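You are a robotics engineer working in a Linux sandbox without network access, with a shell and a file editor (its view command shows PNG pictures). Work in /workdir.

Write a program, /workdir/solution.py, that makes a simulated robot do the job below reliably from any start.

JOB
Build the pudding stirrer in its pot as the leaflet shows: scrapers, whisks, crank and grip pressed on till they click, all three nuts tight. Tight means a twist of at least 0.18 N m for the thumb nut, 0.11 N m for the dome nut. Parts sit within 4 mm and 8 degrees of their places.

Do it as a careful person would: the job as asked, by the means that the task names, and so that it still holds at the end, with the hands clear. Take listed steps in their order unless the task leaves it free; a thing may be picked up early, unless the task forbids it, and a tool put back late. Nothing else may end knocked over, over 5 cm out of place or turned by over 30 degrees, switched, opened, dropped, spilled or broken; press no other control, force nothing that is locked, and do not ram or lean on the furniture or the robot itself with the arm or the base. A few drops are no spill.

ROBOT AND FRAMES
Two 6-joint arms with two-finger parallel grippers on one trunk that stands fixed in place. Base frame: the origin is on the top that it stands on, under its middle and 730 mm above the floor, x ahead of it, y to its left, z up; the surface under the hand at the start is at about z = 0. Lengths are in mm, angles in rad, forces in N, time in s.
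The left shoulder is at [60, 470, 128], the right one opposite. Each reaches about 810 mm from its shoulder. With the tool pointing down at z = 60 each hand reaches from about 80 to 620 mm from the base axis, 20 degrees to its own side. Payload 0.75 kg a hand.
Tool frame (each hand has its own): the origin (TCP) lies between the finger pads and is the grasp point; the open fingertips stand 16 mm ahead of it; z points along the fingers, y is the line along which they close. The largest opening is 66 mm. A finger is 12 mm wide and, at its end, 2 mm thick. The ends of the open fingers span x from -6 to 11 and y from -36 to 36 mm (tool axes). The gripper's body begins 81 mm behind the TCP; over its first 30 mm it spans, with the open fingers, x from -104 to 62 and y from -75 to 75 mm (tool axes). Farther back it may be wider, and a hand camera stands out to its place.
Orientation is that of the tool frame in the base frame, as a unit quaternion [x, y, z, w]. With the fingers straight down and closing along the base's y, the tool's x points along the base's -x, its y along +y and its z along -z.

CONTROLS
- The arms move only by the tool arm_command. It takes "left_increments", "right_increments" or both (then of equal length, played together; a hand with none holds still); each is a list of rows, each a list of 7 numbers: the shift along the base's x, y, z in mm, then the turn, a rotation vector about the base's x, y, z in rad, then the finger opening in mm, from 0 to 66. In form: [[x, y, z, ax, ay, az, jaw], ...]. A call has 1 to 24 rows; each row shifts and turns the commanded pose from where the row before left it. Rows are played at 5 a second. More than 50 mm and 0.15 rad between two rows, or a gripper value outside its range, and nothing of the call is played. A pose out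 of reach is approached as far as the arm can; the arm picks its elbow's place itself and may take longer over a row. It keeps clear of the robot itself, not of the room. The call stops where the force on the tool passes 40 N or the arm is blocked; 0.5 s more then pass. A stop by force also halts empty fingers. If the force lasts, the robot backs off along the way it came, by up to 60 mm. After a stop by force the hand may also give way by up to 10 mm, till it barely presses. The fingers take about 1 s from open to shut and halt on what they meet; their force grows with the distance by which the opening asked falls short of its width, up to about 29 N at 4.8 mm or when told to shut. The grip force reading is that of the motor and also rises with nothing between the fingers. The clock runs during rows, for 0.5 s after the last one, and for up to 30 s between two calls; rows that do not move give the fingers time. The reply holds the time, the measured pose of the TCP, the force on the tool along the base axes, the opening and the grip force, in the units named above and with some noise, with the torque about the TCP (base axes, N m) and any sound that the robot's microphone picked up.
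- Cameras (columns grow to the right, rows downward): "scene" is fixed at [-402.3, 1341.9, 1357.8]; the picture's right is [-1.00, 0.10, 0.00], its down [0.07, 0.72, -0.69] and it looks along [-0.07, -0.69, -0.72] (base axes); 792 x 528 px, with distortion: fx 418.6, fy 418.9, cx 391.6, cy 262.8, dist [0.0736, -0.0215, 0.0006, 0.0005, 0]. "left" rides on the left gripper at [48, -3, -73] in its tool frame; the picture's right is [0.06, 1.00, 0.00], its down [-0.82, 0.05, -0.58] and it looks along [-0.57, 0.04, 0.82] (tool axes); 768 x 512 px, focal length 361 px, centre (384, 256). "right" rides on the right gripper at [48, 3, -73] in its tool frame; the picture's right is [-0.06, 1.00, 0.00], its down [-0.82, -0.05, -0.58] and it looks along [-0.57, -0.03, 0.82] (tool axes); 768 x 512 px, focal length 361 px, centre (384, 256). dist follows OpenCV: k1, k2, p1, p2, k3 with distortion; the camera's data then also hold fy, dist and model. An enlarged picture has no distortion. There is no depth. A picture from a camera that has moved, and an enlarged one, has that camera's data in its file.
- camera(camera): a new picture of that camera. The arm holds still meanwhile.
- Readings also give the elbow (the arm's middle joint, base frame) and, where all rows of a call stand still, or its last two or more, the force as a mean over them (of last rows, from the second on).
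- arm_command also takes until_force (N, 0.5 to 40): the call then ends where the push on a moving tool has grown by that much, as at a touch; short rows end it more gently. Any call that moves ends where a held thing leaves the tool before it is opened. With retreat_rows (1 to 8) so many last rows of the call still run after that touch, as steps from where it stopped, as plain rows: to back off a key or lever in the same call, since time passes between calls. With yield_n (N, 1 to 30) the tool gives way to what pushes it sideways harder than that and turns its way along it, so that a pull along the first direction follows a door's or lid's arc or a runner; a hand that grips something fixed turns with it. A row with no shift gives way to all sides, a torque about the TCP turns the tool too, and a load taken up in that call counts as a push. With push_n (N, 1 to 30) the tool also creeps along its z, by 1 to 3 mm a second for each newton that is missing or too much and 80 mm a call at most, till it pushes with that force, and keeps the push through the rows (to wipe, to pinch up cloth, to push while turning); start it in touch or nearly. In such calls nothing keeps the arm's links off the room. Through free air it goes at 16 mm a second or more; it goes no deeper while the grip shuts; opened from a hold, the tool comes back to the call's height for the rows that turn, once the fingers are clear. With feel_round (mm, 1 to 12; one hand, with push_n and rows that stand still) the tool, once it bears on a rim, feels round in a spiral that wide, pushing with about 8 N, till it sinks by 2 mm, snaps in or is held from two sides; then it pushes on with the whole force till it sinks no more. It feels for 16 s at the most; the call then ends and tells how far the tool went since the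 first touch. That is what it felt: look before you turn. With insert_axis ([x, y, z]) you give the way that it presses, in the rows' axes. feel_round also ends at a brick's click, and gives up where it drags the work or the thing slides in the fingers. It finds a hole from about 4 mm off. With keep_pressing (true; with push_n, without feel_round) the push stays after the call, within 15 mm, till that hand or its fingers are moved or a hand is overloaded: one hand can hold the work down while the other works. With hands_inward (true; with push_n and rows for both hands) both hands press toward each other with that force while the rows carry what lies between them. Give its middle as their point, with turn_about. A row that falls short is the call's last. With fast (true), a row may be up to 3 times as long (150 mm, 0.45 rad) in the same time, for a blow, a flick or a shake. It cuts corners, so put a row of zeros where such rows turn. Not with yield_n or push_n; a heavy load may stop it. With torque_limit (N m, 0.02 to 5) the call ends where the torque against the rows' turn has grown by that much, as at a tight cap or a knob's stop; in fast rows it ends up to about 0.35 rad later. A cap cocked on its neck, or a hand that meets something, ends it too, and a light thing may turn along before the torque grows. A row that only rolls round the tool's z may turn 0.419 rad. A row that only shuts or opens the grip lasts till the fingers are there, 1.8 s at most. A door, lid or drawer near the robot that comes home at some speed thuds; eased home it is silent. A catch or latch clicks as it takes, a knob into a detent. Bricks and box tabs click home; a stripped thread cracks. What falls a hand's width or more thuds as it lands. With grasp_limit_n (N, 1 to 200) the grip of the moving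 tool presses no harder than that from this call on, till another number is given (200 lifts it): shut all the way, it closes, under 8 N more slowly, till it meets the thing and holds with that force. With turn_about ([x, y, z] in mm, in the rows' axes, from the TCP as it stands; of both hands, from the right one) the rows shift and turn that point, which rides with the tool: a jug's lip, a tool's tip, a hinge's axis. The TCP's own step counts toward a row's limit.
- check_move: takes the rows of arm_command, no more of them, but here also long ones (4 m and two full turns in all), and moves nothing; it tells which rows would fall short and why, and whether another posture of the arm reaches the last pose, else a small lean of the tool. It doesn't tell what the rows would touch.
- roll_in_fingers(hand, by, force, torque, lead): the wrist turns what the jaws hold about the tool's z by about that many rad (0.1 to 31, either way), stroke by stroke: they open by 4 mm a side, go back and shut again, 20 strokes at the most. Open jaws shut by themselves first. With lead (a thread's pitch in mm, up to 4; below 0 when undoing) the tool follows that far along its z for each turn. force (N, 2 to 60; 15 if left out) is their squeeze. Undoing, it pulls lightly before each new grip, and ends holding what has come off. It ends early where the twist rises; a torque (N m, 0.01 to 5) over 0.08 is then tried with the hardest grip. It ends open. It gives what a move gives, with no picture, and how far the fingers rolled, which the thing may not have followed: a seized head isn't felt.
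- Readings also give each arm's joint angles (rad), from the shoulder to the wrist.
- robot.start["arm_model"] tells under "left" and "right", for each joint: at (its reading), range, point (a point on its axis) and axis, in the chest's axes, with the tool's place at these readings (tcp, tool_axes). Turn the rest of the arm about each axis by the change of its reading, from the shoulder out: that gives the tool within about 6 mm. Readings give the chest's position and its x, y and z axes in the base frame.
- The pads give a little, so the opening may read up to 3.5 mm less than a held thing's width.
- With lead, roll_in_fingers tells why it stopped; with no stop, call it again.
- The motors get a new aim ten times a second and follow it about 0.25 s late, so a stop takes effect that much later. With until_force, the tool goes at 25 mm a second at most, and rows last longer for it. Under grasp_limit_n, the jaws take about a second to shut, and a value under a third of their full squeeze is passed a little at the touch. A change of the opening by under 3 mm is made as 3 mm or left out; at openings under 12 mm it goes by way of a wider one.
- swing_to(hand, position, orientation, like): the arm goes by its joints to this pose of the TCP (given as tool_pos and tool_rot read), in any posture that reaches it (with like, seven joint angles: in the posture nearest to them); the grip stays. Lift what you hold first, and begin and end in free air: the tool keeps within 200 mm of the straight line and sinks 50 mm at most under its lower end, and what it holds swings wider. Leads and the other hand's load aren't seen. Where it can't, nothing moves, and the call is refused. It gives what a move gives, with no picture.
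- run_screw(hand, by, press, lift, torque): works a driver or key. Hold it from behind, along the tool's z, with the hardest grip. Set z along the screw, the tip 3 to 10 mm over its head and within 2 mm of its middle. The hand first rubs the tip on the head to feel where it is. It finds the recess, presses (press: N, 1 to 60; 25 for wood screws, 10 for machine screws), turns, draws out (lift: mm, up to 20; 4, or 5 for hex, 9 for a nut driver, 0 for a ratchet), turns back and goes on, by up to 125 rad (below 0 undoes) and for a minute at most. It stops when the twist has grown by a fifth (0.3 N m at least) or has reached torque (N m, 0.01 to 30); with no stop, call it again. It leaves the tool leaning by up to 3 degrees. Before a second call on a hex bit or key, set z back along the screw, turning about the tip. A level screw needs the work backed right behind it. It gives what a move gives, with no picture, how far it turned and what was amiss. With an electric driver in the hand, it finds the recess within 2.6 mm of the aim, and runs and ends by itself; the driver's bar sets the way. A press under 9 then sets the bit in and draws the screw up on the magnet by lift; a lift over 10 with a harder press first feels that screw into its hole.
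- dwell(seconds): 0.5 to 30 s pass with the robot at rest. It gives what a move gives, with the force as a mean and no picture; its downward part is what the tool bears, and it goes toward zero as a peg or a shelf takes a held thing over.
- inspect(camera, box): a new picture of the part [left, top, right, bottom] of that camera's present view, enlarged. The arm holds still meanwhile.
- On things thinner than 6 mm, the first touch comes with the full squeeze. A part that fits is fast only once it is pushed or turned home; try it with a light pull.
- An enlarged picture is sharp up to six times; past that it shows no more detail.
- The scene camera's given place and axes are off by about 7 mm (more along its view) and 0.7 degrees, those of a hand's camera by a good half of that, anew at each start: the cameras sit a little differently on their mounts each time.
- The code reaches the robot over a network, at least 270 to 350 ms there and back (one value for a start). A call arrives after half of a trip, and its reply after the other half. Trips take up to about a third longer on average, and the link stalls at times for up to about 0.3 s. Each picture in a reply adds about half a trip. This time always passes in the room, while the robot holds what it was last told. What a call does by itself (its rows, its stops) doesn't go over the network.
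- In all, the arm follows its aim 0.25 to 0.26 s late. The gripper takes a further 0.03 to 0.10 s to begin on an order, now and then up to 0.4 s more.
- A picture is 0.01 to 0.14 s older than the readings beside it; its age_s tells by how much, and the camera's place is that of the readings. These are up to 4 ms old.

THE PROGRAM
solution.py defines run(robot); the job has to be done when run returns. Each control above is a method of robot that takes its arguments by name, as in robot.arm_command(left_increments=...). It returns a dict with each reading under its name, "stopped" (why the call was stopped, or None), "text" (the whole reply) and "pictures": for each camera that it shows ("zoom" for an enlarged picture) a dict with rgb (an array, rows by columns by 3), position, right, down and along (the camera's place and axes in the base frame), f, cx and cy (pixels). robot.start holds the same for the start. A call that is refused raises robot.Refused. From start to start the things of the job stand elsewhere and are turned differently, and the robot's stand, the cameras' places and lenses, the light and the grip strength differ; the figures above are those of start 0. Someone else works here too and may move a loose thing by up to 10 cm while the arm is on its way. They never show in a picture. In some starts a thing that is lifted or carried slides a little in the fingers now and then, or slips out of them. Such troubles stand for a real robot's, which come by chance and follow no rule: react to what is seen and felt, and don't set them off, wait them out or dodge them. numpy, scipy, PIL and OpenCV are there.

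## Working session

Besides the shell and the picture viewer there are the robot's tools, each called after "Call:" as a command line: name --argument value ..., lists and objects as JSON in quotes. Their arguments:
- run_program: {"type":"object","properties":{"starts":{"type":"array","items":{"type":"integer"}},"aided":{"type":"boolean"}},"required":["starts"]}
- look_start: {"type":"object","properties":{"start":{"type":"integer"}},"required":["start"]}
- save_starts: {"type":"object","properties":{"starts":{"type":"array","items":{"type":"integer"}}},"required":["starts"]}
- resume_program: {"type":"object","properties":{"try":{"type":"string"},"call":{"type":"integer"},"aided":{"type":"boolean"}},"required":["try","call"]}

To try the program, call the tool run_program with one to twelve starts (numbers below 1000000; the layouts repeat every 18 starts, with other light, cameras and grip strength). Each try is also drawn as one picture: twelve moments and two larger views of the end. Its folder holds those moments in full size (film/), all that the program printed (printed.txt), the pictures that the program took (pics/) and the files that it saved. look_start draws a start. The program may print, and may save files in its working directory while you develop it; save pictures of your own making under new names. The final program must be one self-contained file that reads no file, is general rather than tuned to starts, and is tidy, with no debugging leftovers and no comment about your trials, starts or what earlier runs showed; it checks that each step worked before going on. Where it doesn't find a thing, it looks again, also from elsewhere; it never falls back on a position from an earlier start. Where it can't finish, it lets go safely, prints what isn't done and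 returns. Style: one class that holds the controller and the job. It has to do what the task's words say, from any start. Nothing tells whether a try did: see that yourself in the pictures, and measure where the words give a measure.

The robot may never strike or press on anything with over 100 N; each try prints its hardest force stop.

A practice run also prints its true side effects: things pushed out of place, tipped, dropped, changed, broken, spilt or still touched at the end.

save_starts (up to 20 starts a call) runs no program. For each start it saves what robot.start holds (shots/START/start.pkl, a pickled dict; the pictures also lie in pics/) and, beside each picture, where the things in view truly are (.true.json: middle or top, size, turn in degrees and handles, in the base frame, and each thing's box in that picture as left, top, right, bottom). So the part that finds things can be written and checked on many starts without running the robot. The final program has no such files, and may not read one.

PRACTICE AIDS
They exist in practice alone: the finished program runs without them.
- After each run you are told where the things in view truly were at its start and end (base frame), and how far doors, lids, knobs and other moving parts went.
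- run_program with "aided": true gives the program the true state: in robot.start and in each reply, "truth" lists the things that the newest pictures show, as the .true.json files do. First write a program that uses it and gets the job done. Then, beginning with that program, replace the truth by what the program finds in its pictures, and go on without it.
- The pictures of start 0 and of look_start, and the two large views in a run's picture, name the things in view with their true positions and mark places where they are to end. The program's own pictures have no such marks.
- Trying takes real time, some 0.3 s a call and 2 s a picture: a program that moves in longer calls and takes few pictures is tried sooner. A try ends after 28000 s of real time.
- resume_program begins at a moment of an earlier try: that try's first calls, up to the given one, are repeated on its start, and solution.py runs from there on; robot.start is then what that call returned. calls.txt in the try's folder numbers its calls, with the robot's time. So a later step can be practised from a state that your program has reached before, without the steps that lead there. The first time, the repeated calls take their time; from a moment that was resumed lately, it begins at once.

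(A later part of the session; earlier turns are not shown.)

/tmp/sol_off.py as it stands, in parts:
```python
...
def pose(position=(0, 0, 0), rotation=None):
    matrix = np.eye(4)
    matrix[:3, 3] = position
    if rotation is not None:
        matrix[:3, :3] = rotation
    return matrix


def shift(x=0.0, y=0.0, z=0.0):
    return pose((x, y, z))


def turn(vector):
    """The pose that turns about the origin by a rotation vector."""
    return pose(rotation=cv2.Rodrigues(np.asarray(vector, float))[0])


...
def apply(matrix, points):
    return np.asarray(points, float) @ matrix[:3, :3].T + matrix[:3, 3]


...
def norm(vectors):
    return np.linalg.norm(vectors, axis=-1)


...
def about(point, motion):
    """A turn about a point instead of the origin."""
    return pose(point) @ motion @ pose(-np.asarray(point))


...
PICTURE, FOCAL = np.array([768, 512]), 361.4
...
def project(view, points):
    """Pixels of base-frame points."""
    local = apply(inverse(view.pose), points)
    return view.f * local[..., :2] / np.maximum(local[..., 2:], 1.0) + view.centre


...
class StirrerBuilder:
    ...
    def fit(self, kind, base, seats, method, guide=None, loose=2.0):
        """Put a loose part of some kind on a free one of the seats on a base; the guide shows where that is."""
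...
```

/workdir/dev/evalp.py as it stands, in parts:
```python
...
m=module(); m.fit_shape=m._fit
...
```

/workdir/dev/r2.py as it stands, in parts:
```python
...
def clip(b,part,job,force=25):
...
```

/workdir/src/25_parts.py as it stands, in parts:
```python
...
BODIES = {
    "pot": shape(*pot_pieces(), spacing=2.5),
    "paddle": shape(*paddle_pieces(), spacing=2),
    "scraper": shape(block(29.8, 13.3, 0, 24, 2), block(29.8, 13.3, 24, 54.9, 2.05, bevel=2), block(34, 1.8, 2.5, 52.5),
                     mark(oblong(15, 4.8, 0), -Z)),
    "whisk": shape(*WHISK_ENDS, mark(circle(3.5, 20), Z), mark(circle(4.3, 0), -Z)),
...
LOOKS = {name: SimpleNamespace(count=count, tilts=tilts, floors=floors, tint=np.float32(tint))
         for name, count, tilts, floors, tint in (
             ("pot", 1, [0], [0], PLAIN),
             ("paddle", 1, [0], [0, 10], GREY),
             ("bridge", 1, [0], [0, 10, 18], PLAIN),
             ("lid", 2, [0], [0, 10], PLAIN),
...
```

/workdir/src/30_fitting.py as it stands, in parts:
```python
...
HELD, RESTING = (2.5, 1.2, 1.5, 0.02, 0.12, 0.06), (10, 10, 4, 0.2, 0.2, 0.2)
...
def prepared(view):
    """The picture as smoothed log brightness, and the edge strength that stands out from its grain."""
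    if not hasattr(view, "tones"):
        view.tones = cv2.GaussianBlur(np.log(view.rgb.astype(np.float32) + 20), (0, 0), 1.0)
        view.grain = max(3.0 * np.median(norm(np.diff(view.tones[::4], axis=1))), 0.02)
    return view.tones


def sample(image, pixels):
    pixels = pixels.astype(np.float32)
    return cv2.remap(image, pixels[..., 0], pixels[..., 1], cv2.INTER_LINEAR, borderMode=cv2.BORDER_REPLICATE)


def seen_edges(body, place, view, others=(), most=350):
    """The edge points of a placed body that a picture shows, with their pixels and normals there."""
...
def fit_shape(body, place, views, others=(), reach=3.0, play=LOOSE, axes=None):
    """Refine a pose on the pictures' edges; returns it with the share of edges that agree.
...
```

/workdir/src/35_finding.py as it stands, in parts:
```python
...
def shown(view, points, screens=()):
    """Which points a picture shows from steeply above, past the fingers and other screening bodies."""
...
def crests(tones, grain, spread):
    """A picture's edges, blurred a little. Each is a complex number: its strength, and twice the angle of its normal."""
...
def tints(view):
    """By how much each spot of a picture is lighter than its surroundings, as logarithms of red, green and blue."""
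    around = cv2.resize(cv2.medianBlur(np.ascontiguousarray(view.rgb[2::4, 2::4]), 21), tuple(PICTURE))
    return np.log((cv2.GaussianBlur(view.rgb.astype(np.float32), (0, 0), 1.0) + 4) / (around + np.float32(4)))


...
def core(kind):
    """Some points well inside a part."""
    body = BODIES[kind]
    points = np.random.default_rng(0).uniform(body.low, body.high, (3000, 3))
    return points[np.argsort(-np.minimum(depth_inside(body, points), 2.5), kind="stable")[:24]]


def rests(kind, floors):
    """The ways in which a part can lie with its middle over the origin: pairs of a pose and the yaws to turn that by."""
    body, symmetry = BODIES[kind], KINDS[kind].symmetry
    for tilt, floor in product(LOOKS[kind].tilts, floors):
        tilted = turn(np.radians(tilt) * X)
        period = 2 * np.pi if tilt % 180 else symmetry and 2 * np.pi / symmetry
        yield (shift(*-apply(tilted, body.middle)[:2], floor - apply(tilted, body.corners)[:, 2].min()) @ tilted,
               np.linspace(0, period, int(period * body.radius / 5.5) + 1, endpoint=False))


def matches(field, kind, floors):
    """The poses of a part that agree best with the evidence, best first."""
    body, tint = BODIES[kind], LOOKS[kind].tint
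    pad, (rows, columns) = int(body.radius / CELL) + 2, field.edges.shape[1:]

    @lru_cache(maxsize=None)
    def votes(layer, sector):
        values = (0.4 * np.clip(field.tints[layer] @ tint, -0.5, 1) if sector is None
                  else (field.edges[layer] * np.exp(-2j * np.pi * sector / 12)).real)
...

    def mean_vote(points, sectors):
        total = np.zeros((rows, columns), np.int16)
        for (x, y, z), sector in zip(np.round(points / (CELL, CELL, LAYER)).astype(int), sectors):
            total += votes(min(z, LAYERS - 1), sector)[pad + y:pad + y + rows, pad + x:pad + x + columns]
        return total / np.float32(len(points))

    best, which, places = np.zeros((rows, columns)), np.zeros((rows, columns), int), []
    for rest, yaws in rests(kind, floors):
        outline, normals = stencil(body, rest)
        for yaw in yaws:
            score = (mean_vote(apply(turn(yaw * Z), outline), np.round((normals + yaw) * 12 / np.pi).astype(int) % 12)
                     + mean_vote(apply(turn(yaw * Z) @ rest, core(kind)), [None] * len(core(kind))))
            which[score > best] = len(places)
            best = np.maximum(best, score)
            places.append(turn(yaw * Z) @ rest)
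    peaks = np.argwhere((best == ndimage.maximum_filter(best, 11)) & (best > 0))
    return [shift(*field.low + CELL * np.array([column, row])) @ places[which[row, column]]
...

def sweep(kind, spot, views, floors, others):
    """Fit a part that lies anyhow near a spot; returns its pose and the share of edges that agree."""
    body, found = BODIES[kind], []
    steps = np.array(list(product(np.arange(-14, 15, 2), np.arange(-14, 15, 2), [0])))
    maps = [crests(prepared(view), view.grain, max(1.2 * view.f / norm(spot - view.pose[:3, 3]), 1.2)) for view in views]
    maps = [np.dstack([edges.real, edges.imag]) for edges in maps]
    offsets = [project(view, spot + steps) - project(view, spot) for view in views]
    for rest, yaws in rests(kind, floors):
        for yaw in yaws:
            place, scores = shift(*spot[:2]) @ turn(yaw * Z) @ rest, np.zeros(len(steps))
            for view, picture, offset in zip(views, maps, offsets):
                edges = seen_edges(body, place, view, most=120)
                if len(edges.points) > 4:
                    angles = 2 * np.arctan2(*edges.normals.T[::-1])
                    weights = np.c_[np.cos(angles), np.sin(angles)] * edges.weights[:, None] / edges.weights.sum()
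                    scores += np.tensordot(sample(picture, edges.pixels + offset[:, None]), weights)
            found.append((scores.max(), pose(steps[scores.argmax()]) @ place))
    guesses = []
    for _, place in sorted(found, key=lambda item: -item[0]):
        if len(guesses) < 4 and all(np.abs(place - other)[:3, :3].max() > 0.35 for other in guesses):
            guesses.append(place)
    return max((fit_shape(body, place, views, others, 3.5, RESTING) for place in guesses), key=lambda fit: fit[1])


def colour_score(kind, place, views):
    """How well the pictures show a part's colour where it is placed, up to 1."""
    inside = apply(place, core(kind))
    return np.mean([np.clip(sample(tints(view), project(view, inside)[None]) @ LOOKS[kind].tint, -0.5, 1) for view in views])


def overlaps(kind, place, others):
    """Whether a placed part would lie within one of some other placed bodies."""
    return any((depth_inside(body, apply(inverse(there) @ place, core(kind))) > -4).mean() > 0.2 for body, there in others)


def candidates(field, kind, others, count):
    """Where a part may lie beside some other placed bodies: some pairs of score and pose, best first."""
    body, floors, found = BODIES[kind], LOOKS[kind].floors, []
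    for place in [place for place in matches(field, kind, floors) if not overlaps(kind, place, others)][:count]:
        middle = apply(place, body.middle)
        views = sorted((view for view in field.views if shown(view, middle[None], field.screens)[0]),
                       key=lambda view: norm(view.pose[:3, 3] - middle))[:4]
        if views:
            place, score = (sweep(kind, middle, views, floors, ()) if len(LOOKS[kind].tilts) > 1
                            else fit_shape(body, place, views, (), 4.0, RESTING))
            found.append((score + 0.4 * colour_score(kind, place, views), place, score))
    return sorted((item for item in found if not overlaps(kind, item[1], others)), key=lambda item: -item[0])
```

```bash
cd /workdir && cat src/70_assembly.py src/90_job.py
```

```text
    # ------------------------------------------------------------ putting parts on

    def way_down(self, hand):
        """Straight down, in the axes in which the robot takes its orders."""
        arm = self.arms[hand]
        motion = np.linalg.solve(jacobian(arm.side, arm.joints + arm.offset), np.r_[-Z @ arm.base[:3, :3], 0, 0, 0])
        return unit(jacobian(arm.side, arm.joints)[:3] @ motion)

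    def feel_home(self, hand, seat, force):
        """Feel round for the hole, then push; tells how far over its seat the part is then."""
        self.order(hand, [np.zeros(6)] * 6, push_n=force, feel_round=3.0, insert_axis=self.way_down(hand).tolist())
        return self.gap(hand, seat)

    def push(self, hand):
        """Bear straight down on what the hand touches, harder and harder till it clicks, and ease off again."""
        arm, count = self.arms[hand], 0
        bend = -jacobian(arm.side, arm.joints + arm.offset)[2] / JOINT_STIFFNESS
        row = 2.5 * jacobian(arm.side, arm.joints) @ bend
        while not self.clicked and arm.force[2] < 31 and count < 24:
            self.order(hand, [row] * 2)
            count += 2
        self.order(hand, [-2 * row] * (count // 2))

    def hover(self, hand, job, seat):
        """Carry the held part to just over where it meets its seat, and measure it there."""
        arm = self.arms[hand]
        sizes, above = KINDS[arm.held.kind], seat @ shift(z=KINDS[arm.held.kind].entry + 4)
        self.arrive(hand, job.guide, shift(z=sizes.clear) @ seat @ inverse(arm.hold))
        self.measure_held(hand)
        if sizes.clear > sizes.entry + 20:
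            self.move(hand, shift(z=12) @ above @ inverse(arm.hold), step=8)
        for _ in range(3):
            self.settle(hand, above @ inverse(arm.hold), arm.hold[:3, 3], across=0.6, tries=8)
            if self.measure_held(hand) < 0.8:
                break

    def slide_on(self, hand, job, seat, loose=2.5):
        """Let the held part down onto its seat; where it catches, feel for the way in."""
        self.hover(hand, job, seat)
        self.slide_down(hand, seat, loose)

    def slide_down(self, hand, seat, loose):
        if self.lower(hand, seat) > loose and self.feel_home(hand, seat, 8) > loose + 1:
            raise Trouble(f"the {self.arms[hand].held.kind} does not go down onto its seat")

    def clip_on(self, hand, job, seat):
        """Push the held part onto its peg, where it should click."""
        arm = self.arms[hand]
        entered = KINDS[arm.held.kind].entry - 8
        self.hover(hand, job, seat)
        if self.lower(hand, seat) > entered:
            self.feel_home(hand, seat, 25)
        if not self.clicked:
            if self.gap(hand, seat) > entered or norm((self.tool(hand) @ arm.hold - seat)[:2, 3]) > 5:
                raise Trouble(f"the {arm.held.kind} has missed its peg")
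            self.push(hand)

    def thread_on(self, hand, job, seat):
        """Set the held nut on the start of its thread."""
        self.slide_on(hand, job, seat, KINDS[self.arms[hand].held.kind].entry - 2.5)

    def centre_shaft(self, hand, job, seat):
        """Put the held bush over the shaft where that stands, and draw it to the hole in the bridge."""
        over_shaft = shift(*(apply(self.the("paddle").place, (0, 0, 120)) - seat[:3, 3])[:2]) @ seat
        self.hover(hand, job, over_shaft)
        self.slide_down(hand, shift(z=22) @ over_shaft, 2.5)
        self.settle(hand, shift(z=15) @ seat @ inverse(self.arms[hand].hold), tries=2)
        self.slide_down(hand, seat, 2.5)

    def sits_right(self, part, seat, loose):
        """Whether a part is on a seat, or at most so far over it, by the poses last measured."""
        off = inverse(seat) @ part.place
        twist = abs(heading(off[:3, 0])) if KINDS[part.kind].symmetry else 0.0
        return (norm(off[:2, 3]) < 3.6 and -3 < off[2, 3] < loose and twist < 0.12
                and angle_between(off[:3, 2], Z) < (0.07 if loose < 4 else 0.2))

    def put_on(self, part, job):
        """Fetch a part, put it on a seat and see that it sits there."""
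        self.locate(job.guide)
        hand, seat = self.fetch(part, job)
        self.clicked = False
        job.method(hand, job, job.base.place @ seat)
        self.let_go(hand)
        if self.clicked:
            part.place = job.base.place @ seat
        else:
            self.locate(part)
            if not self.sits_right(part, job.base.place @ seat, job.loose):
                self.locate(job.guide)
            if not self.sits_right(part, job.base.place @ seat, job.loose):
                raise Trouble(f"the {part.kind} does not sit right")
        part.base = job.base
        self.put(part, part.place)

    def press_home(self, part):
        """Press a part down with the fingertips till it clicks."""
        self.locate(part)
        height, opening = (HUB, 15.0) if part.kind == "crank" else (BODIES[part.kind].high[2], 2.0)
        top = apply(part.place, (0, 0, height))
        hand, tool = self.easiest_of([tool_pose(top, yaw, lean) @ pose(-TIP) for yaw in YAWS for lean in (0, 0.15)],
                                     opening, self.obstacles(part))
        self.park(OTHER[hand])
        self.arms[hand].jaw = opening
        self.arrive(hand, part, tool @ shift(z=-45))
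        self.move(hand, shift(z=16) @ tool, step=12)
        self.settle(hand, shift(z=4) @ tool, TIP, across=0.7, tries=8)
        self.move(hand, shift(z=-3) @ tool, step=2, until_force=6)
        self.push(hand)
        self.let_go(hand, 0)
        if not self.clicked:
            raise Trouble(f"the {part.kind} has not clicked")

    # ------------------------------------------------------------ nuts

    def twist(self, hand):
        """The torque that the wrist turns a nut on with, its own friction included."""
        return -self.arms[hand].axis @ self.reply[hand + "_ft_torque"]

    def roll(self, hand, angle, step=0.14, sink=0.0, **options):
        """Turn the wrist alone, clockwise from above, while the hand sinks; tells whether nothing stopped it."""
        count = int(abs(angle) / step) + 1
        row = np.r_[sink * self.way_down(hand), angle * self.arms[hand].axis] / count
        return self.order(hand, [row] * count, **options)

    def wind(self, hand, wound):
        """Turn the free wrist to an angle. A wobble on the way shows how far the commanded axis was mistaken."""
        arm = self.arms[hand]
        angle = arm.side * arm.joints[5] - wound
        for part in [angle / 2] * 2 if abs(angle) > 4 else [angle]:
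            before, rolled = read_tool(arm, arm.joints)[:3, 2], turn(part * arm.axis)[:3, :3]
            self.roll(hand, part, 0.35, fast=True)
            if abs(part) > 1.5:
                wobble = read_tool(arm, arm.joints)[:3, 2] - before
                arm.axis = unit(arm.axis + rolled @ np.linalg.lstsq(rolled - np.eye(3), wobble, rcond=0.1)[0])

    def regrip(self, hand, nut, wound, aside=0.0):
        """Open the fingers round a nut, wind the wrist back, see where the nut is and take it."""
        arm, body = self.arms[hand], BODIES[nut.kind]
        self.set_jaw(hand, KINDS[nut.kind].width + 14)
        if (self.tool(hand) - nut.place)[2, 3] < TIP[2] + 2:
            self.move(hand, shift(z=4) @ self.tool(hand))
        self.wind(hand, wound)
        view = self.close_up(hand, body, nut.place)
        place, score = fit_shape(body, pose(nut.place[:3, 3]), [view], self.neighbours(nut), 3.0, THREADED)
        if score < LIKELY:
            raise Trouble(f"the {nut.kind} is not where it should be")
        self.put(nut, place)
        tool = self.tool(hand)
        upright = swing(tool[:3, 2], -Z) @ pose(rotation=tool[:3, :3])
        goal = pose(place[:3, 3]) @ upright @ shift(-aside, 0, -NUT_DEPTH)
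        if norm((goal - tool)[:3, 3]) > 1.8 or norm(rotation_between(tool, goal)) > 0.025:
            self.settle(hand, goal, PAD, 0.8, 0.8, 4)
            self.slacken(hand)
        self.set_jaw(hand, 0.0)
        if abs(arm.width + PAD_GIVE - KINDS[nut.kind].width) > 4:
            raise Trouble(f"the fingers have not got hold of the {nut.kind}")

    def pull_tight(self, hand, nut, torque):
        """Turn a nut on in small steps; tells whether it has taken this torque beyond the wrist's friction."""
        self.regrip(hand, nut, 2.0, 4.0)
        twists = []
        while len(twists) < 30 and np.median(twists[-3:] or [0]) < torque + 0.13:
            self.roll(hand, 0.03)
            twists.append(self.twist(hand))
        self.roll(hand, -0.1)
        return np.sort(twists)[-3] > torque + 0.08

    def tighten(self, nut, seat, torque, hands=HANDS):
        """Run a nut down its thread, stroke by stroke, and pull it tight."""
        hand = min(hands, key=lambda each: norm((nut.place - self.arms[each].base)[:2, 3]))
        arm = self.arms[hand]
        tool = tool_pose(nut.place[:3, 3] + NUT_DEPTH * Z, heading((nut.place - arm.base)[:3, 3]))
        arm.jaw = KINDS[nut.kind].width + 14
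        self.travel(hand, shift(z=40) @ tool, alone=False)
        self.move(hand, shift(z=25) @ tool, step=12)
        self.slacken(hand)
        self.wind(hand, -2.7)
        for _ in range(24):
            self.regrip(hand, nut, 2.7)
            gap = (nut.place - nut.base.place @ seat)[2, 3]
            stopped = not self.roll(hand, 5.4, 0.14 if gap > 2.5 else 0.06, 0.9, torque_limit=0.1)
            if gap < 2.5 and (stopped or gap < 0) and self.pull_tight(hand, nut, torque):
                return self.let_go(hand, 14)
        raise Trouble(f"the {nut.kind} does not get tight")

    def tighten_thumb_nut(self, nut):
        self.locate(nut.base)
        self.locate(nut)
        for hand in HANDS:
            if norm((nut.place - self.arms[hand].base)[:2, 3]) > norm((nut.place - self.arms[OTHER[hand]].base)[:2, 3]):
                self.park(hand)
        self.tighten(nut, shift(z=RIM + 12), 0.18)

    def tighten_dome_nut(self, nut):
        """The shaft would turn with the nut, so one hand holds the crank's pin meanwhile."""
        crank, options = nut.base, []
        self.locate(crank)
        self.locate(nut)
        pin, over_nut = apply(crank.place, (CRANK_PIN, 0, 25)), tool_pose(nut.place[:3, 3] + (NUT_DEPTH - 7) * Z, 0)
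        for hand, yaw, lean in product(HANDS, YAWS, (1.0, 1.2, 1.4)):
            tool = tool_pose(pin, yaw, lean) @ pose(-PAD)
            turning = tool_pose(over_nut[:3, 3], heading((over_nut - self.arms[OTHER[hand]].base)[:3, 3]))
            options.append((self.effort(hand, tool, tool @ shift(z=-45))
                            + self.effort(OTHER[hand], turning, shift(z=40) @ turning), hand, tool))
        best = self.easiest(options, 26, self.obstacles(crank) + self.supports + [(ROLLING_HAND, over_nut)])
        if best is None:
            raise Trouble("no hand can hold the crank")
        _, hand, tool = best
        self.park(OTHER[hand])
        self.arms[hand].jaw = 26
        self.arrive(hand, crank, tool @ shift(z=-45))
        self.close_in(hand, tool)
        if not 4 < self.arms[hand].width < 10:
            raise Trouble("the fingers have not got hold of the crank's pin")
        self.tighten(nut, shift(z=HUB), 0.11, [OTHER[hand]])
        self.let_go(hand, 18)
        self.park(hand)

    def square_crank(self, pot, crank, grip):
        """Turn the crank by its grip till it lies along the bridge."""
        for _ in range(6):
            self.locate(pot)
            self.locate(crank)
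            error = wrap(heading(pot.place[:3, 0]) - heading(crank.place[:3, 0]))
            if abs(error) < 0.06:
                return
            error = np.clip(error + 0.03 * np.sign(error), -0.7, 0.7)
            hand, tool = self.easiest_of([grip.place @ grasp for pitch in PITCHES[:3] for grasp in holds("grip", "top", pitch)],
                                         45, self.obstacles(grip, crank))
            arc = [about(crank.place[:3, 3], turn(share * error * Z)) for share in np.arange(1, 7) / 6]
            self.park(OTHER[hand])
            self.arms[hand].jaw = 45
            self.arrive(hand, crank, tool @ shift(z=-45))
            self.close_in(hand, tool)
            self.move(hand, *[motion @ tool for motion in arc], step=4, rest=2)
            self.let_go(hand, 16)
            self.put(crank, arc[-1] @ crank.place)
        raise Trouble("the crank does not lie along the bridge")

    # ------------------------------------------------------------ the pot

    def pot_track(self, pot, goal):
        """The room that the pot takes on its way to a goal, and there with the hands at work over it."""
        way = goal - pot.place[:3, 3]
        return [(POT_ROOM, pose(share * way) @ pot.place) for share in np.linspace(0, 1, 6)]

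    def in_the_way(self, pot, goal):
        """The loose parts that the pot would touch on its way to a goal, or leave no room to take."""
        track = self.pot_track(pot, goal)
        return [part for part in self.parts if part is not pot and part.kind not in ("paddle", "bridge") and (
            clearance(BULKS[part.kind], part.place, track, 10) < 10
            or clearance(BULKS[part.kind], part.place, track[-1:], 26) < 26)]

    def plan_pot(self, pot):
        """The spot to draw the pot to, so that both hands can work over it."""
        found = []
        for x, y in product(range(175, 311, 15), range(-70, 71, 10)):
            cost = -x / 80
            for hand, arm in self.arms.items():
                yaw = heading((x, y) - arm.base[:2, 3])
                cost += min(self.effort(hand, tool_pose((x, y, 195), yaw)), 4)
                cost += min(self.effort(hand, tool_pose((x, y - TANG * arm.side, 135), yaw)), 4) * (hand == "right") / 2
            found.append((cost, np.array([x, y, pot.place[2, 3]])))
        best = (np.inf, None)
        for cost, goal in sorted(found, key=lambda item: item[0]):
            if cost < best[0] and all(clearance(body, place, self.supports[1:] + self.fixtures, 8) >= 8
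                                      for body, place in self.pot_track(pot, goal)):
                best = min(best, (cost + 1.2 * len(self.in_the_way(pot, goal)), goal), key=lambda item: item[0])
        if best[1] is None:
            raise Trouble("there is no spot for the pot within reach of both hands")
        return best[1]

    def clear_track(self, pot, goal):
        for part in self.in_the_way(pot, goal):
            hand = next((hand for hand in HANDS if self.arms[hand].held is part), None) or self.pick(part)
            self.set_down(hand, hand, self.pot_track(pot, goal))

    def draw_pot(self, pot, goal):
        """Pinch the pot's wall and slide it over the table to a goal."""
        for _ in range(4):
            self.locate(pot)
            way = (goal - pot.place[:3, 3]) * (1, 1, 0)
            if norm(way) < 9:
                return
            self.clear_track(pot, goal)
            along = heading(way) if norm(way) > 40 else np.pi
            wall = pot.place[:3, 3] + 83 * level(along) + 67 * Z
            tools = [tool_pose(wall, along + end * np.pi / 2, lean) @ pose(-PAD) for end in ENDS for lean in PITCHES]
            best = self.easiest([(self.effort(hand, tool, tool @ shift(z=-45), pose(way) @ tool), hand, tool)
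                                 for hand, tool in product(HANDS, tools)], 30, self.obstacles(pot))
            if best is None:
                raise Trouble("no hand can draw the pot")
            _, hand, tool = best
            self.park(OTHER[hand])
            self.arms[hand].jaw = 30
            self.arrive(hand, pot, tool @ shift(z=-45))
            self.close_in(hand, tool)
            start = self.tool(hand)
            for _ in range(2):
                self.move(hand, pose(way) @ tool, step=6)
            self.put(pot, shift(*(self.tool(hand) - start)[:2, 3]) @ pot.place)
            self.let_go(hand, 26)
        raise Trouble("the pot does not follow the hand")

    # ------------------------------------------------------------ the job

    def the(self, kind):
        return next(part for part in self.parts if part.kind == kind)

    def insist(self, step, *arguments):
        """Do a step; after trouble, draw back and do it again."""
        for attempt in range(ATTEMPTS):
            try:
                return step(*arguments)
            except (Trouble, self.robot.Refused) as trouble:
                self.note(trouble)
                self.draw_back(keep=attempt % 2 == 0)
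        raise Trouble("it went wrong too often")

    def fit(self, kind, base, seats, method, guide=None, loose=2.0):
        """Put a loose part of some kind on a free one of the seats on a base; the guide shows where that is."""
        middle = BODIES[kind].middle
        taken = [apply(part.seat, middle) for part in self.parts if part.kind == kind and part.base]
        seats = [seat for seat in seats if all(norm(apply(seat, middle) - spot) > 25 for spot in taken)]
        part = max((part for part in self.parts if part.kind == kind and not part.base), key=lambda each: each.place[2, 3])
        self.insist(self.put_on, part, SimpleNamespace(base=base, seats=seats, method=method, guide=guide or base, loose=loose))
        if kind in CLICKING and not self.clicked:
            self.insist(self.press_home, part)
        return part

    def steps(self):
        """The steps of the job in the leaflet's order, each with its name."""
        pot, paddle, bridge, crank, grip = map(self.the, ("pot", "paddle", "bridge", "crank", "grip"))
        tangs = turned("scraper", [shift(TANG * end, 0, 5) for end in ENDS])
        pins = turned("whisk", [shift(0, PIN * end, 5) for end in ENDS])
        studs = turned("thumb nut", [shift(STUD * end, 0, RIM + 12) for end in ENDS])
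        halves = [turn(angle * Z) @ shift(0, 1, 74.5) for angle in (0, np.pi)]
        yield "pot", lambda: self.insist(self.draw_pot, pot, self.plan_pot(pot))
        yield "paddle", lambda: self.fit("paddle", pot, [shift(z=4.5)], self.slide_on, loose=3.0)
        for _ in ENDS:
            yield "scraper", lambda: self.fit("scraper", paddle, tangs, self.clip_on, loose=14.0)
        for _ in ENDS:
            yield "whisk", lambda: self.fit("whisk", paddle, pins, self.clip_on, loose=11.0)
        yield "bridge", lambda: self.fit("bridge", pot, turned("bridge", [shift(z=RIM)]), self.slide_on)
        yield "bush", lambda: (self.insist(self.locate, paddle),
                               self.fit("bush", bridge, turned("bush", [shift(z=1)]), self.centre_shaft))
        for _ in ENDS:
            yield "thumb nut", lambda: self.insist(self.tighten_thumb_nut,
                                                   self.fit("thumb nut", pot, studs, self.thread_on, loose=10.0))
        yield "lid", lambda: (self.insist(self.locate, pot), self.insist(self.locate, paddle),
                              self.fit("lid", pot, halves, self.slide_on))
        yield "lid", lambda: self.fit("lid", pot, halves, self.slide_on)
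        yield "crank", lambda: self.fit("crank", paddle, [shift(z=97.2)], lambda *at: self.slide_on(*at, 4.5), pot, 5.0)
        yield "dome nut", lambda: self.insist(self.tighten_dome_nut, self.fit(
            "dome nut", crank, turned("dome nut", [shift(z=HUB)]), self.thread_on, loose=12.0))
        yield "grip", lambda: self.fit("grip", crank, turned("grip", [shift(CRANK_PIN, 0, 7.8)]), self.clip_on, loose=16.0)
        yield "crank's turn", lambda: self.insist(self.square_crank, pot, crank, grip)
```

```bash
cd /workdir && cat dev/devlog.py dev/full.py dev/surv.py dev/per.py dev/evalp.py dev/off.py dev/trace.py dev/tools.py; cat /tmp/c.py
```

```text
import pickle, time, sys, traceback, base64, zlib
np.set_printoptions(precision=2,suppress=True,linewidth=200)
class Log:
    def __init__(s,robot):
        s._r=robot; s.start=robot.start; s.Refused=robot.Refused; s._f=open('log.pkl','wb'); s.tag=''; s.n=0; s.npic=0; s.T={}; s.truth=None; s._put('start',{},robot.start)
    def _put(s,n,kw,r):
        q={k:v for k,v in r.items() if k!='pictures'}
        q['pictures']={c:{a:b for a,b in p.items() if a!='rgb'} for c,p in r.get('pictures',{}).items()}
        if r.get('truth'): s.truth=r['truth']
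        if n!='start': s.npic+=len(q['pictures'])
        pickle.dump((n,kw,q,s.tag),s._f); s._f.flush()
    def __getattr__(s,n):
        def call(**kw):
            r=getattr(s._r,n)(**kw); s.n+=1; s._put(n,kw,r); return r
        return call
def brief(x):
    if isinstance(x,Part): return x.kind
    if isinstance(x,np.ndarray) and x.shape==(4,4): return 'T'+str(np.round(x[:3,3],1)).replace('  ',' ')
    if isinstance(x,(float,np.floating)): return '%.2f'%x
    if isinstance(x,(str,int,bool,np.bool_)) or x is None: return str(x)
    if isinstance(x,np.ndarray) and x.size<7: return str(x)
    if isinstance(x,tuple) and len(x)<5: return '('+','.join(map(brief,x))+')'
    return '.'
def traced(name,extra=None):
    def f(s,*a,**k):
        t=time.time(); r=getattr(StirrerBuilder,name)(s,*a,**k)
        s.note('  '+name,*map(brief,a),'->',brief(r),extra(s,a,r) if extra else '','%.0fs'%(time.time()-t) if time.time()-t>8 else '')
        return r
    return f
def heard(s): return [l[:75] for l in s.reply['text'].splitlines() if l.startswith(('the','heard','stopped'))]
def relpos(s,a,r): return f"{(s.tool(a[0])@s.arms[a[0]].hold-a[1])[:3,3]} {heard(s)}"
def lean(T): return '%.0f'%np.degrees(angle_between(T[:3,2],-Z))
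_fit=fit_shape; DEV=None
def fit_shape(body,place,views,others=(),reach=3.0,play=LOOSE,axes=None):
    p,sc=_fit(body,place,views,others,reach,play,axes)
    if DEV and DEV.verbose:
        k=[n for n,b in BODIES.items() if b is body] or ['group']; A=np.eye(3) if axes is None else axes[:3,:3]
        DEV.note('    fit',k[0],[v.index for v in views],'%.2f'%sc,'at',p[:3,3],'d',(apply(p,body.middle)-apply(place,body.middle))@A,'r',np.round(np.degrees(rotation_between(place,p)@A),1),'tilt %.1f yaw %.1f'%(np.degrees(angle_between(p[:3,2],Z)),np.degrees(heading(p[:3,0]))))
    return p,sc
class Dev(StirrerBuilder):
    verbose=True
    def __init__(s,robot):
        global DEV
        s._v=open('views.pkl','wb'); s._out=open('out.txt','w'); DEV=s; s.n0=0
        log=Log(robot)
        if globals().get('BLOB'): log.start=dict(log.start,pictures={h:dict(position=[0,0,0],right=[1,0,0],down=[0,1,0],along=[0,0,1]) for h in HANDS})
        super().__init__(log)
    def photograph(s,hand,box=None):
        v=super().photograph(hand,box); v.index=s.robot.npic-1; v.call=s.robot.n; v.tag=s.robot.tag
        pickle.dump({**{k:x for k,x in vars(v).items() if k not in('rgb','fingers')},'grips':[(round(a.width),f[1]) for a,f in zip(s.arms.values(),v.fingers)],'truth':s.robot.truth},s._v); s._v.flush()
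        return v
    def note(s,*text):
        if isinstance(text[0],Exception): text=('TROUBLE',*text,[f.name for f in traceback.extract_tb(text[0].__traceback__) if f.name!='f'][1:])
        print(f"[{s.robot.n+s.n0} {s.reply['clock']:.0f}s]",*text,file=s._out,flush=True)
    choose_grasp=traced('choose_grasp',lambda s,a,r:'lean '+lean(r[1]))
    take_hold=traced('take_hold',lambda s,a,r:f'w {s.arms[a[0]].width} span {span_between(a[1].kind,s.arms[a[0]].hold):.1f}')
    clip_on=traced('clip_on',lambda s,a,r:f'{s.clicked} {relpos(s,(a[0],a[2]),r)}'); settle=traced('settle'); lower=traced('lower',relpos); feel_home=traced('feel_home',relpos)
    plan_hand_over=traced('plan_hand_over'); set_down=traced('set_down'); fetch=traced('fetch',lambda s,a,r:'lean '+lean(s.arms[r[0]].hold))
    sits_right=traced('sits_right',lambda s,a,r:str((inverse(a[1])@a[0].place)[:3,3])); press_home=traced('press_home'); plan_pot=traced('plan_pot')
    pull_tight=traced('pull_tight'); draw_back=traced('draw_back')
    def roll(s,hand,angle,*a,**k):
        r=super().roll(hand,angle,*a,**k)
        if angle>0 and not k.get('fast'): s.note('  roll',hand,'%.2f'%angle,r,'tw %.2f j6 %.2f'%(s.twist(hand),s.arms[hand].joints[5]),s.tool(hand)[:3,3],heard(s))
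        return r
    def push(s,hand):
        p=s.tool(hand)[:3,3]; o=s.order; F=[]
        def order(h,rows,**k): r=o(h,rows,**k); F.append((s.arms[h].force.round().tolist(),(s.tool(h)[:3,3]-p).round(1).tolist())); return r
        s.order=order
        try: super().push(hand)
        finally: del s.order; s.note('  push',hand,s.clicked,F)
    def wind(s,hand,wound):
        a=s.arms[hand].axis; T=s.tool(hand); super().wind(hand,wound); s.note('  wind',hand,wound,'drift',(s.tool(hand)-T)[:3,3],(s.tool(hand)-T)[:2,2]*1000,'axis change',(s.arms[hand].axis-a)*1000)
    def true(s,name):
        return [t for t in s.robot.truth or [] if NAMES.get(t['name'])==name]
    def dump_cal(s):
        for h,a in s.arms.items():
            s.note(h,'off',np.degrees(a.offset),'mount',a.mount[:3,3],np.degrees(rotation_between(a.given_mount,a.mount)),'base',a.base[:3,3],np.degrees(rotation_between(np.eye(4),a.base)))
NAMES={'stirring pot':'pot','stirrer paddle':'paddle','half lid':'lid','wooden bridge':'bridge','shaft bush':'bush','pot scraper':'scraper','whisk cage':'whisk','thumb nut':'thumb nut','stirrer crank':'crank','dome nut':'dome nut','wooden grip':'grip'}
def true_guesses(t):
    k=NAMES[t['name']]; b=BODIES[k]
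    return [pose(t['centre'])@turn(np.radians(t['yaw'])*Z)@turn(np.radians(t['tilt']*sg)*X)@pose(-b.middle) for sg in ((1,-1) if 3<t['tilt']<177 else (1,))]
class Aided(Dev):
    """perception replaced by the truth"""
    def measure(s,part):
        G=getattr(part,'guesses',None); part.guesses=None
        if G and len(G)>1:
            body=BODIES[part.kind]; V=s.look_at(body,part.place,(42,58,78),s.neighbours(part))
            place,sc=max((fit_shape(body,g,V,s.neighbours(part),5.) for g in G),key=lambda r:r[1])
            if sc>LIKELY: s.put(part,place)
            return sc>LIKELY
        return super().measure(part)
    def search(s,part):
        s.robot.camera(camera='scene'); T=s.true(part.kind); s.note('SEARCH',part.kind,[(t['centre'],t['yaw'],t['tilt']) for t in T])
        if not T: raise Trouble('not in truth')
        t=min(T,key=lambda t:norm(t['centre']-apply(part.place,BODIES[part.kind].middle)))
        part.guesses=true_guesses(t) if not(KINDS[part.kind].symmetry==0 and 20<t['tilt']<160) else [g for k in range(12) for g in true_guesses(dict(t,yaw=t['yaw']+15*k))]; s.put(part,part.guesses[0])
        if not s.measure(part): raise Trouble('not found '+part.kind)
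    def survey(s):
        for t in s.robot.start['truth']:
            if t['name'] in NAMES: p=Part(NAMES[t['name']],true_guesses(t)[0]); p.guesses=true_guesses(t); s.parts.append(p)
        s.y0=s.the('paddle').place[1,3]-275; true_fixtures(s)
        pot=s.the('pot'); body=BODIES['pot']; V=s.look_at(body,pot.place,(55,68,80))
        p=fit_shape(body,pot.place,V,[],6.)[0]; T=pose(p[:3,3]*(1,1,0))@swing(p[:3,2],Z)@pose(-p[:3,3])
        for a in s.arms.values(): a.base=T@a.base
        pot.place=T@p
def true_fixtures(b):
    y0,plane=b.y0,b.plane
    b.supports=[(shape(block(2000,3000,-50,0),spacing=100),pose()),(shape(block(260,310,0,10),spacing=3),shift(363,y0+295)),(shape(block(280,310,0,10),spacing=3),shift(363,y0-305))]
    b.fixtures=[(shape(block(440,330,0,30),spacing=5),plane)]+[(shape(lathe((100,0),(100,25)),lathe((65,0),(65,150)),spacing=5),shift(*a.base[:2,3])) for a in b.arms.values()]+[(shape(lathe((52,0),(52,110)),lathe((25,0),(25,330),at=(-35,0)),spacing=5),shift(20,5))]
def state(b):
    ix=lambda p:None if p is None else b.parts.index(p)
    return {'arms':{h:dict(vars(a),held=ix(a.held)) for h,a in b.arms.items()},'parts':[dict(vars(p),base=ix(p.base)) for p in b.parts],
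        'extra':{k:v for k,v in vars(b).items() if k not in('arms','parts','robot','_v','_out','reply','fixtures','supports','n0')},
        'boards':[p for _,p in b.supports],'fixtures':[p for _,p in b.fixtures]}
def checkpoint(b,name):
    pickle.dump(state(b),open(f'ck_{name}.pkl','wb')); b.note('CHECKPOINT',name,'call',b.robot.n+b.n0)
def restore(b,st):
    b.parts=[Part(p['kind'],p['place']) for p in st['parts']]; ob=lambda i:None if i is None else b.parts[i]
    for q,p in zip(b.parts,st['parts']): vars(q).update(p,base=ob(p['base']))
    for h,a in st['arms'].items(): vars(b.arms[h]).update(a,held=ob(a['held']))
    vars(b).update(st['extra']); true_fixtures(b)
def start(robot,cls=None):
    b=(cls or Aided)(robot)
    if BLOB: restore(b,pickle.loads(zlib.decompress(base64.b64decode(BLOB)))); b.n0=N0; return b
    b.plane=b.calibrate(); b.dump_cal(); b.survey(); b.step=0; return b
def truth_report(b):
    b.robot.camera(camera='scene')
    b.note('TRUTH',[(NAMES[t['name']],*[int(c) for c in t['centre']],int(t['yaw']),t['tilt']) for t in b.robot.truth or [] if t['name'] in NAMES and t['centre'][2]>35 or 'pot' in t['name']])
def run_steps(b,until=99):
    try:
        for k,(name,step) in enumerate(b.steps()):
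            if k<b.step or k>until: continue
            checkpoint(b,f's{k}'); t=time.time(); b.note('=== STEP',k,name); step(); b.step=k+1; b.note('done %.0fs real'%(time.time()-t))
    except Exception: b.note(traceback.format_exc())
    for h in HANDS:
        try: b.park(h)
        except Trouble: pass
    truth_report(b)
def run(robot):
    run_steps(start(robot))
def run(robot):
    b=Dev(robot); b.plane=b.calibrate(); b.dump_cal(); b.y0=b.plane[1,3]; true_fixtures(b); b.supports=b.supports[:1]
    b.step=0; checkpoint(b,'cal'); b.robot.tag='full'
    b.overviews(b.spots(),0)
"""offline helpers for perception"""
from off import *
def survey_data(m,run,tag='full'):
    b,_,L=at(run,'cal',m=m)
    V=[v for v in views(run) if v.tag==tag]
    for v in V: v.fingers=[(m.fingers(w),T) for w,T in v.grips]
    things=list(L[0][2]['truth'])
    for l in L:
        for t in l[2].get('truth') or []:
            if not any(u['name']==t['name'] and m.norm(np.subtract(u['centre'],t['centre']))<5 for u in things): things.append(t)
    return b,V,things
import sys,time; sys.path.insert(0,'/workdir/dev')
from per import *
m=module(); m.fit_shape=m._fit
for run in sys.argv[1:]:
    b,V,things=survey_data(m,run); S=b.spots(); t0=time.time()
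    F=m.evidence(V,S,b.fixtures); out=[]; found=[]; ims=[]
    for k,L in m.LOOKS.items():
        body=m.BODIES[k]; T=[t for t in things if m.NAMES.get(t['name'])==k]
        R=m.candidates(F,k,found,L.count+(2 if len(L.tilts)==1 else 7)); txt=[]
        for n in range(L.count):
            if not R: txt.append('NONE'); continue
            s,p,e=R[0]; found.append((m.BULKS[k],p)); R=[r for r in R[1:] if not m.overlaps(k,r[1],found[-1:])]
            t=min(T,key=lambda t:m.norm(m.apply(p,body.middle)-t['centre'])); bad=m.norm((m.apply(p,body.middle)-t['centre'])[:2])>10
            txt.append('%s%.0f/%.0f%s'%('WRONG' if bad else '',100*s,100*e,'T' if abs(np.degrees(np.arccos(p[2,2]))-t['tilt'])>8 else ''))
        if k=='pot': F=m.evidence(V,S,b.fixtures+found)
        out.append('%s %s|%.0f'%(k[:4],','.join(txt),100*R[0][0] if R else 0))
    print(run[-2:],'%.0fs'%(time.time()-t0),' '.join(out[1:]),flush=True)
"""offline helper: builds a controller at a moment of a run without a robot"""
import sys,pickle,os,types
sys.path.insert(0,'/workdir/dev')
from tools import *
def module():
    m=types.ModuleType('sol'); sys.modules['sol']=m
    src=''.join(open(f).read() for f in sorted(glob.glob('/workdir/src/*.py')))+'\n\n'+open('/workdir/dev/devlog.py').read()
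    open('/tmp/sol_off.py','w').write(src)
    exec(compile(src,'/tmp/sol_off.py','exec'),vars(m)); return m
class Fake:
    class Refused(Exception): pass
    def __init__(s,start): s.start=start
def at(run,ck,call=None,m=None):
    m=m or module(); L,_=load(run)
    b=m.StirrerBuilder(Fake(dict(L[0][2],pictures={h:dict(position=[0,0,0],right=[1,0,0],down=[0,1,0],along=[0,0,1]) for h in ('left','right')})))
    m.restore(b,pickle.load(open(f'{run}/ck_{ck}.pkl','rb')))
    if call:
        r=[l[2] for l in L[:call+1] if 'left_joint angles' in l[2]][-1]; b.take_readings(r)
    b.note=lambda *t:print(*t)
    return b,m,L
def layout(m,s):
    """uncalibrated controller with the true parts of a saved start"""
    st=pickle.load(open(f'/workdir/shots/{s}/start.pkl','rb')); b=m.StirrerBuilder(Fake(st))
    T=json.load(open(f'/workdir/shots/{s}/pics/000_scene.true.json'))['things']
    b.parts=[m.Part(m.NAMES[t['name']],m.true_guesses(t)[0]) for t in T if t['name'] in m.NAMES]
    b.y0=b.the('paddle').place[1,3]-275
    n=np.array([.866,0,-.5]); a=m.unit(np.cross(n,m.Z)); b.plane=m.pose((637,b.y0,133),np.c_[a,np.cross(n,a),n]); m.true_fixtures(b)
    return b
"""trace.py run ck n0 first last hand: tool poses of calls"""
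import sys; sys.path.insert(0,'/workdir/dev')
from off import *
run,ck,n0,a,c,h=sys.argv[1:7]; n0,a,c=int(n0),int(a),int(c)
b,m,L=at(run,ck)
for i in range(a,c+1):
    n,kw,r,_=L[i-n0]
    if 'left_joint angles' not in r: print(i,n); continue
    b.take_readings(r); T=b.tool(h); rows=np.array(kw.get(h+'_increments',[[0]*7]))
    print(i,len(rows),rows[:,:6].sum(0),rows[-1,6],'| tcp',T[:3,3],'ax',T[:3,2],'j6 %.2f'%b.arms[h].joints[5],'w',b.arms[h].width,'F',b.arms[h].force,'T',r[h+'_ft_torque'],(r['stopped'] or '')[:40])
import pickle, glob, numpy as np, cv2, json
from PIL import Image
from scipy.spatial.transform import Rotation as Rot
np.set_printoptions(precision=2,suppress=True,linewidth=180)
def load(run):
    L=[]
    with open(f'{run}/log.pkl','rb') as f:
        while True:
            try: L.append(pickle.load(f))
            except EOFError: break
    files=sorted([x for x in glob.glob(f'{run}/pics/*.png') if not x.split('/')[-1].startswith('000_')],key=lambda x:int(x.split('/')[-1].split('_')[0]))
    pics=[]
    k=max(len(files)-sum(len(l[2]['pictures']) for l in L if l[0]!='start'),0)
    for i,(n,kw,r,tag) in enumerate(L):
        if n=='start': 
            continue
        for c,p in r['pictures'].items():
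            p['file']=files[k]; k+=1; p['call']=i; p['tag']=tag; p['r']=r; p['hand']=kw.get('camera'); p['kind']=c
            pics.append(p)
    return L,pics
def rgb(p): return np.array(Image.open(p['file']).convert('RGB'))
def camT(p):
    R=np.stack([p['right'],p['down'],p['along']],1); U,_,V=np.linalg.svd(R)
    return U@V,np.array(p['position'],float)
def montage(ims,cols,out,size=None):
    ims=[Image.fromarray(m) if isinstance(m,np.ndarray) else m for m in ims]
    if size: ims=[m.resize(size,Image.LANCZOS) for m in ims]
    w,h=ims[0].size
    W=Image.new('RGB',(w*cols,h*((len(ims)+cols-1)//cols)))
    for i,m in enumerate(ims): W.paste(m,((i%cols)*w,(i//cols)*h))
    W.save(out)
from types import SimpleNamespace
def views(run):
    files=sorted([x for x in glob.glob(f'{run}/pics/*.png') if not x.split('/')[-1].startswith('000_')],key=lambda x:int(x.split('/')[-1].split('_')[0]))
    V=[]
    with open(f'{run}/views.pkl','rb') as f:
        while True:
            try: d=pickle.load(f)
            except EOFError: break
            V.append(View(**d))
    k=max(len(files)-V[-1].index-1,0) if V else 0
    for v in V: v.file=files[v.index+k] if v.index+k<len(files) else None
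    return V
class View(SimpleNamespace):
    @property
    def rgb(s):
        if '_rgb' not in vars(s): s._rgb=np.array(Image.open(s.file).convert('RGB'))
        return s._rgb
def ortho(v,plane,xr,yr,s=4,grid=10,gain=1,gamma=1):
    """picture on a plane (pose; x right, y down), with mm grid"""
    K=np.array([[v.f,0,v.centre[0]],[0,v.f,v.centre[1]],[0,0,1]])
    H=K@(np.linalg.inv(v.pose)@plane)[:3,[0,1,3]]@np.array([[1/s,0,xr[0]],[0,1/s,yr[0]],[0,0,1]])
    im=cv2.warpPerspective(v.rgb,H,(int((xr[1]-xr[0])*s),int((yr[1]-yr[0])*s)),flags=cv2.INTER_CUBIC|cv2.WARP_INVERSE_MAP)
    im=(np.clip(im/255*gain,0,1)**gamma*255).astype(np.uint8); o=im.copy()
    for x in range(int(np.ceil(xr[0]/grid))*grid,int(xr[1]),grid):
        u=int(round((x-xr[0])*s)); cv2.line(o,(u,0),(u,o.shape[0]),(0,255,255) if x else (255,0,0),1); cv2.putText(im,str(x),(u+1,10),0,.33,(255,255,0))
    for y in range(int(np.ceil(yr[0]/grid))*grid,int(yr[1]),grid):
        u=int(round((y-yr[0])*s)); cv2.line(o,(0,u),(o.shape[1],u),(0,255,255) if y else (255,0,0),1); cv2.putText(im,str(y),(1,u-1),0,.33,(255,255,0))
    return cv2.addWeighted(im,.75,o,.25,0)
import sys,time; sys.path.insert(0,'/workdir/dev')
from per import *
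m=module(); m.fit_shape=m._fit; TR=pickle.load(open('dev/truefits.pkl','rb')); k=sys.argv[1]; body=m.BODIES[k]
for run in sys.argv[2:]:
    b,V,things=survey_data(m,run); S=b.spots(); pot=[(m.BULKS['pot'],t[1]) for t in TR[run] if t[0]=='pot']
    F=m.evidence(V,S,b.fixtures+pot); found=[(m.BULKS[t[0]],t[1]) for t in TR[run] if t[0] not in (k,'grip')]
    print(run,[(m.apply(t[1],body.middle).round().tolist(),t[1][:3,2].round(2).tolist(),round(t[2],2)) for t in TR[run] if t[0]==k])
    for p in [p for p in m.matches(F,k,[0,10]) if not m.overlaps(k,p,found)][:9]:
        c=m.apply(p,body.middle); W=sorted((v for v in V if m.shown(v,c[None],F.screens)[0]),key=lambda v:m.norm(v.pose[:3,3]-c))[:4]
        q,sc=m.sweep(k,c,W,[0,10],()); print('  ',c.round(),p[:3,2],'->',m.apply(q,body.middle).round(),q[:3,2],'%.2f'%sc,len(W))
```

```bash
cd /workdir && python3 - <<'E'
import re
p='src/35_finding.py'; s=open(p).read()
a=s.index('def sweep('); b=s.index('def colour_score')
s=s[:a]+'''def sweep(kind, place, views):
    """Guesses at the pose of a part that lies anyhow near a place, by the edges that the pictures show there."""
    body, found = BODIES[kind], []
    spot, steps = apply(place, body.middle), np.array(list(product(np.arange(-14, 15, 2), np.arange(-14, 15, 2), [0])))
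    maps = [crests(prepared(view), view.grain, max(1.2 * view.f / norm(spot - view.pose[:3, 3]), 1.2)) for view in views]
    maps = [np.dstack([edges.real, edges.imag]) for edges in maps]
    offsets = [project(view, spot + steps) - project(view, spot) for view in views]
    for rest, yaws in rests(kind, LOOKS[kind].floors):
        for yaw in yaws:
            guess, scores = shift(*spot[:2]) @ turn(yaw * Z) @ rest, np.zeros(len(steps))
            for view, picture, offset in zip(views, maps, offsets):
                edges = seen_edges(body, guess, view, most=120)
                if len(edges.points) > 4:
                    angles = 2 * np.arctan2(*edges.normals.T[::-1])
                    weights = np.c_[np.cos(angles), np.sin(angles)] * edges.weights[:, None] / edges.weights.sum()
                    scores += np.tensordot(sample(picture, edges.pixels + offset[:, None]), weights)
            found.append((scores.max(), pose(steps[scores.argmax()]) @ guess))
    guesses = []
    for _, guess in sorted(found, key=lambda item: -item[0]):
        if len(guesses) < 4 and all(np.abs(guess - other)[:3, :3].max() > 0.35 for other in guesses):
            guesses.append(guess)
    return guesses + [about(spot, turn(np.pi * Z)) @ place]


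'''+s[b:]
a=s.index('def candidates(')
s=s[:a]+'''def fit_loose(kind, place, views, others=()):
    """Fit a part that may lie otherwise than guessed; returns its pose, and a score for its edges and its colour."""
    guesses = [place] + (sweep(kind, place, views) if len(LOOKS[kind].tilts) > 1 else [])
    fits = [fit_shape(BODIES[kind], guess, views, others, 3.5, RESTING) for guess in guesses]
    return max(((place, score + 0.4 * colour_score(kind, place, views)) for place, score in fits), key=lambda fit: fit[1])


def candidates(field, kind, others, count):
    """Where a part may lie beside some other placed bodies: some pairs of pose and score, best first."""
    found = []
    for place in [place for place in matches(field, kind) if not overlaps(kind, place, others)][:count]:
        middle = apply(place, BODIES[kind].middle)
        views = sorted((view for view in field.views if shown(view, middle[None], field.screens)[0]),
                       key=lambda view: norm(view.pose[:3, 3] - middle))[:4]
        found += [fit_loose(kind, place, views)] if views else []
    return sorted((fit for fit in found if not overlaps(kind, fit[0], others)), key=lambda fit: -fit[1])
'''
s=s.replace('def matches(field, kind, floors):','def matches(field, kind):').replace('for rest, yaws in rests(kind, floors):\n        outline','for rest, yaws in rests(kind):\n        outline').replace('rests(kind, LOOKS[kind].floors)','rests(kind)')
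s=s.replace('def rests(kind, floors):','def rests(kind):').replace('product(LOOKS[kind].tilts, floors)','product(LOOKS[kind].tilts, LOOKS[kind].floors)')
s=s.replace('''    inside = apply(place, core(kind))
    return np.mean([np.clip(sample(tints(view), project''','''    inside = apply(place, core(kind))
    return np.mean([np.clip(sample(tints(view), project''')
s=s.replace('''    around = cv2.resize(cv2.medianBlur(np.ascontiguousarray(view.rgb[2::4, 2::4]), 21), tuple(PICTURE))
    return np.log((cv2.GaussianBlur(view.rgb.astype(np.float32), (0, 0), 1.0) + 4) / (around + np.float32(4)))
''','''    if not hasattr(view, "tints"):
        around = cv2.resize(cv2.medianBlur(np.ascontiguousarray(view.rgb[2::4, 2::4]), 21), tuple(PICTURE))
        view.tints = np.log((cv2.GaussianBlur(view.rgb.astype(np.float32), (0, 0), 1.0) + 4) / (around + np.float32(4)))
    return view.tints
''')
open(p,'w').write(s)
p='dev/evalp.py'; s=open(p).read()
s=s.replace("s,p,e=R[0];","p,s=R[0];e=m.colour_score(k,p,sorted(V,key=lambda v:m.norm(v.pose[:2,3]-p[:2,3]))[:1])*0;").replace("m.overlaps(k,r[1],found[-1:])","m.overlaps(k,r[0],found[-1:])").replace("100*R[0][0] if R","100*R[0][1] if R").replace("'%s%.0f/%.0f%s'%('WRONG' if bad else '',100*s,100*e,","'%s%.0f%s'%('WRONG' if bad else '',100*s,")
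open(p,'w').write(s)
E
ls -d runs/036* | xargs -n5 -P2 python3 dev/evalp.py
```

```text
31 34s padd 100|42 brid 86|37 lid 83,80|32 cran 97|0 scra 120,110|55 thum 118,114|77 bush 112|84 dome 119|97 whis 95,WRONG93|0 grip 109|64
19 35s padd 89|39 brid 75|33 lid 75,74|41 cran 90|45 scra 123,99|53 thum 117,117|60 bush 115|63 dome 123|102 whis 104,103|0 grip 97|77
32 32s padd 89|46 brid 79|32 lid 88,83|43 cran 102|53 scra 93,83|49 thum 127,121|53 bush 108|85 dome 116|90 whis 105,100|68 grip 73|60
27 33s padd 95|45 brid 78|47 lid 84,82|41 cran 102|0 scra 104,103|61 thum 123,112|71 bush 103|74 dome 115|84 whis 97,94|47 grip 111|63
33 31s padd 89|42 brid 77|0 lid 87,78|0 cran 92|47 scra 116,101|53 thum 122,119|64 bush 108|90 dome 121|93 whis 103,99|75 grip 71|65
28 33s padd 90|35 brid 82|46 lid 87,84|30 cran 101|0 scra 116,109T|50 thum 125,124|61 bush 116|84 dome 116|89 whis 105,84|0 grip 88|59
34 32s padd 107|43 brid 76|32 lid 80,79|29 cran 105|78 scra 104,96|54 thum 126,123|76 bush 107|96 dome 120|95 whis 109,108|76 grip 82|61
29 30s padd 92|40 brid 81|45 lid 85,85|47 cran 111|0 scra 109,105|54 thum 119,114|89 bush 103|72 dome 115|78 whis 93,WRONG75T|57 grip 97|73
35 33s padd 88|33 brid 83|30 lid 86,85|30 cran 97|0 scra 96,86|50 thum 123,116|49 bush 105|65 dome 116|96 whis 105T,92|0 grip 77|64
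30 31s padd 102|46 brid 67|32 lid 80,79|0 cran 96|0 scra 111,103|53 thum 119,109|65 bush 97|85 dome 112|94 whis 110,99|41 grip 96|48
```

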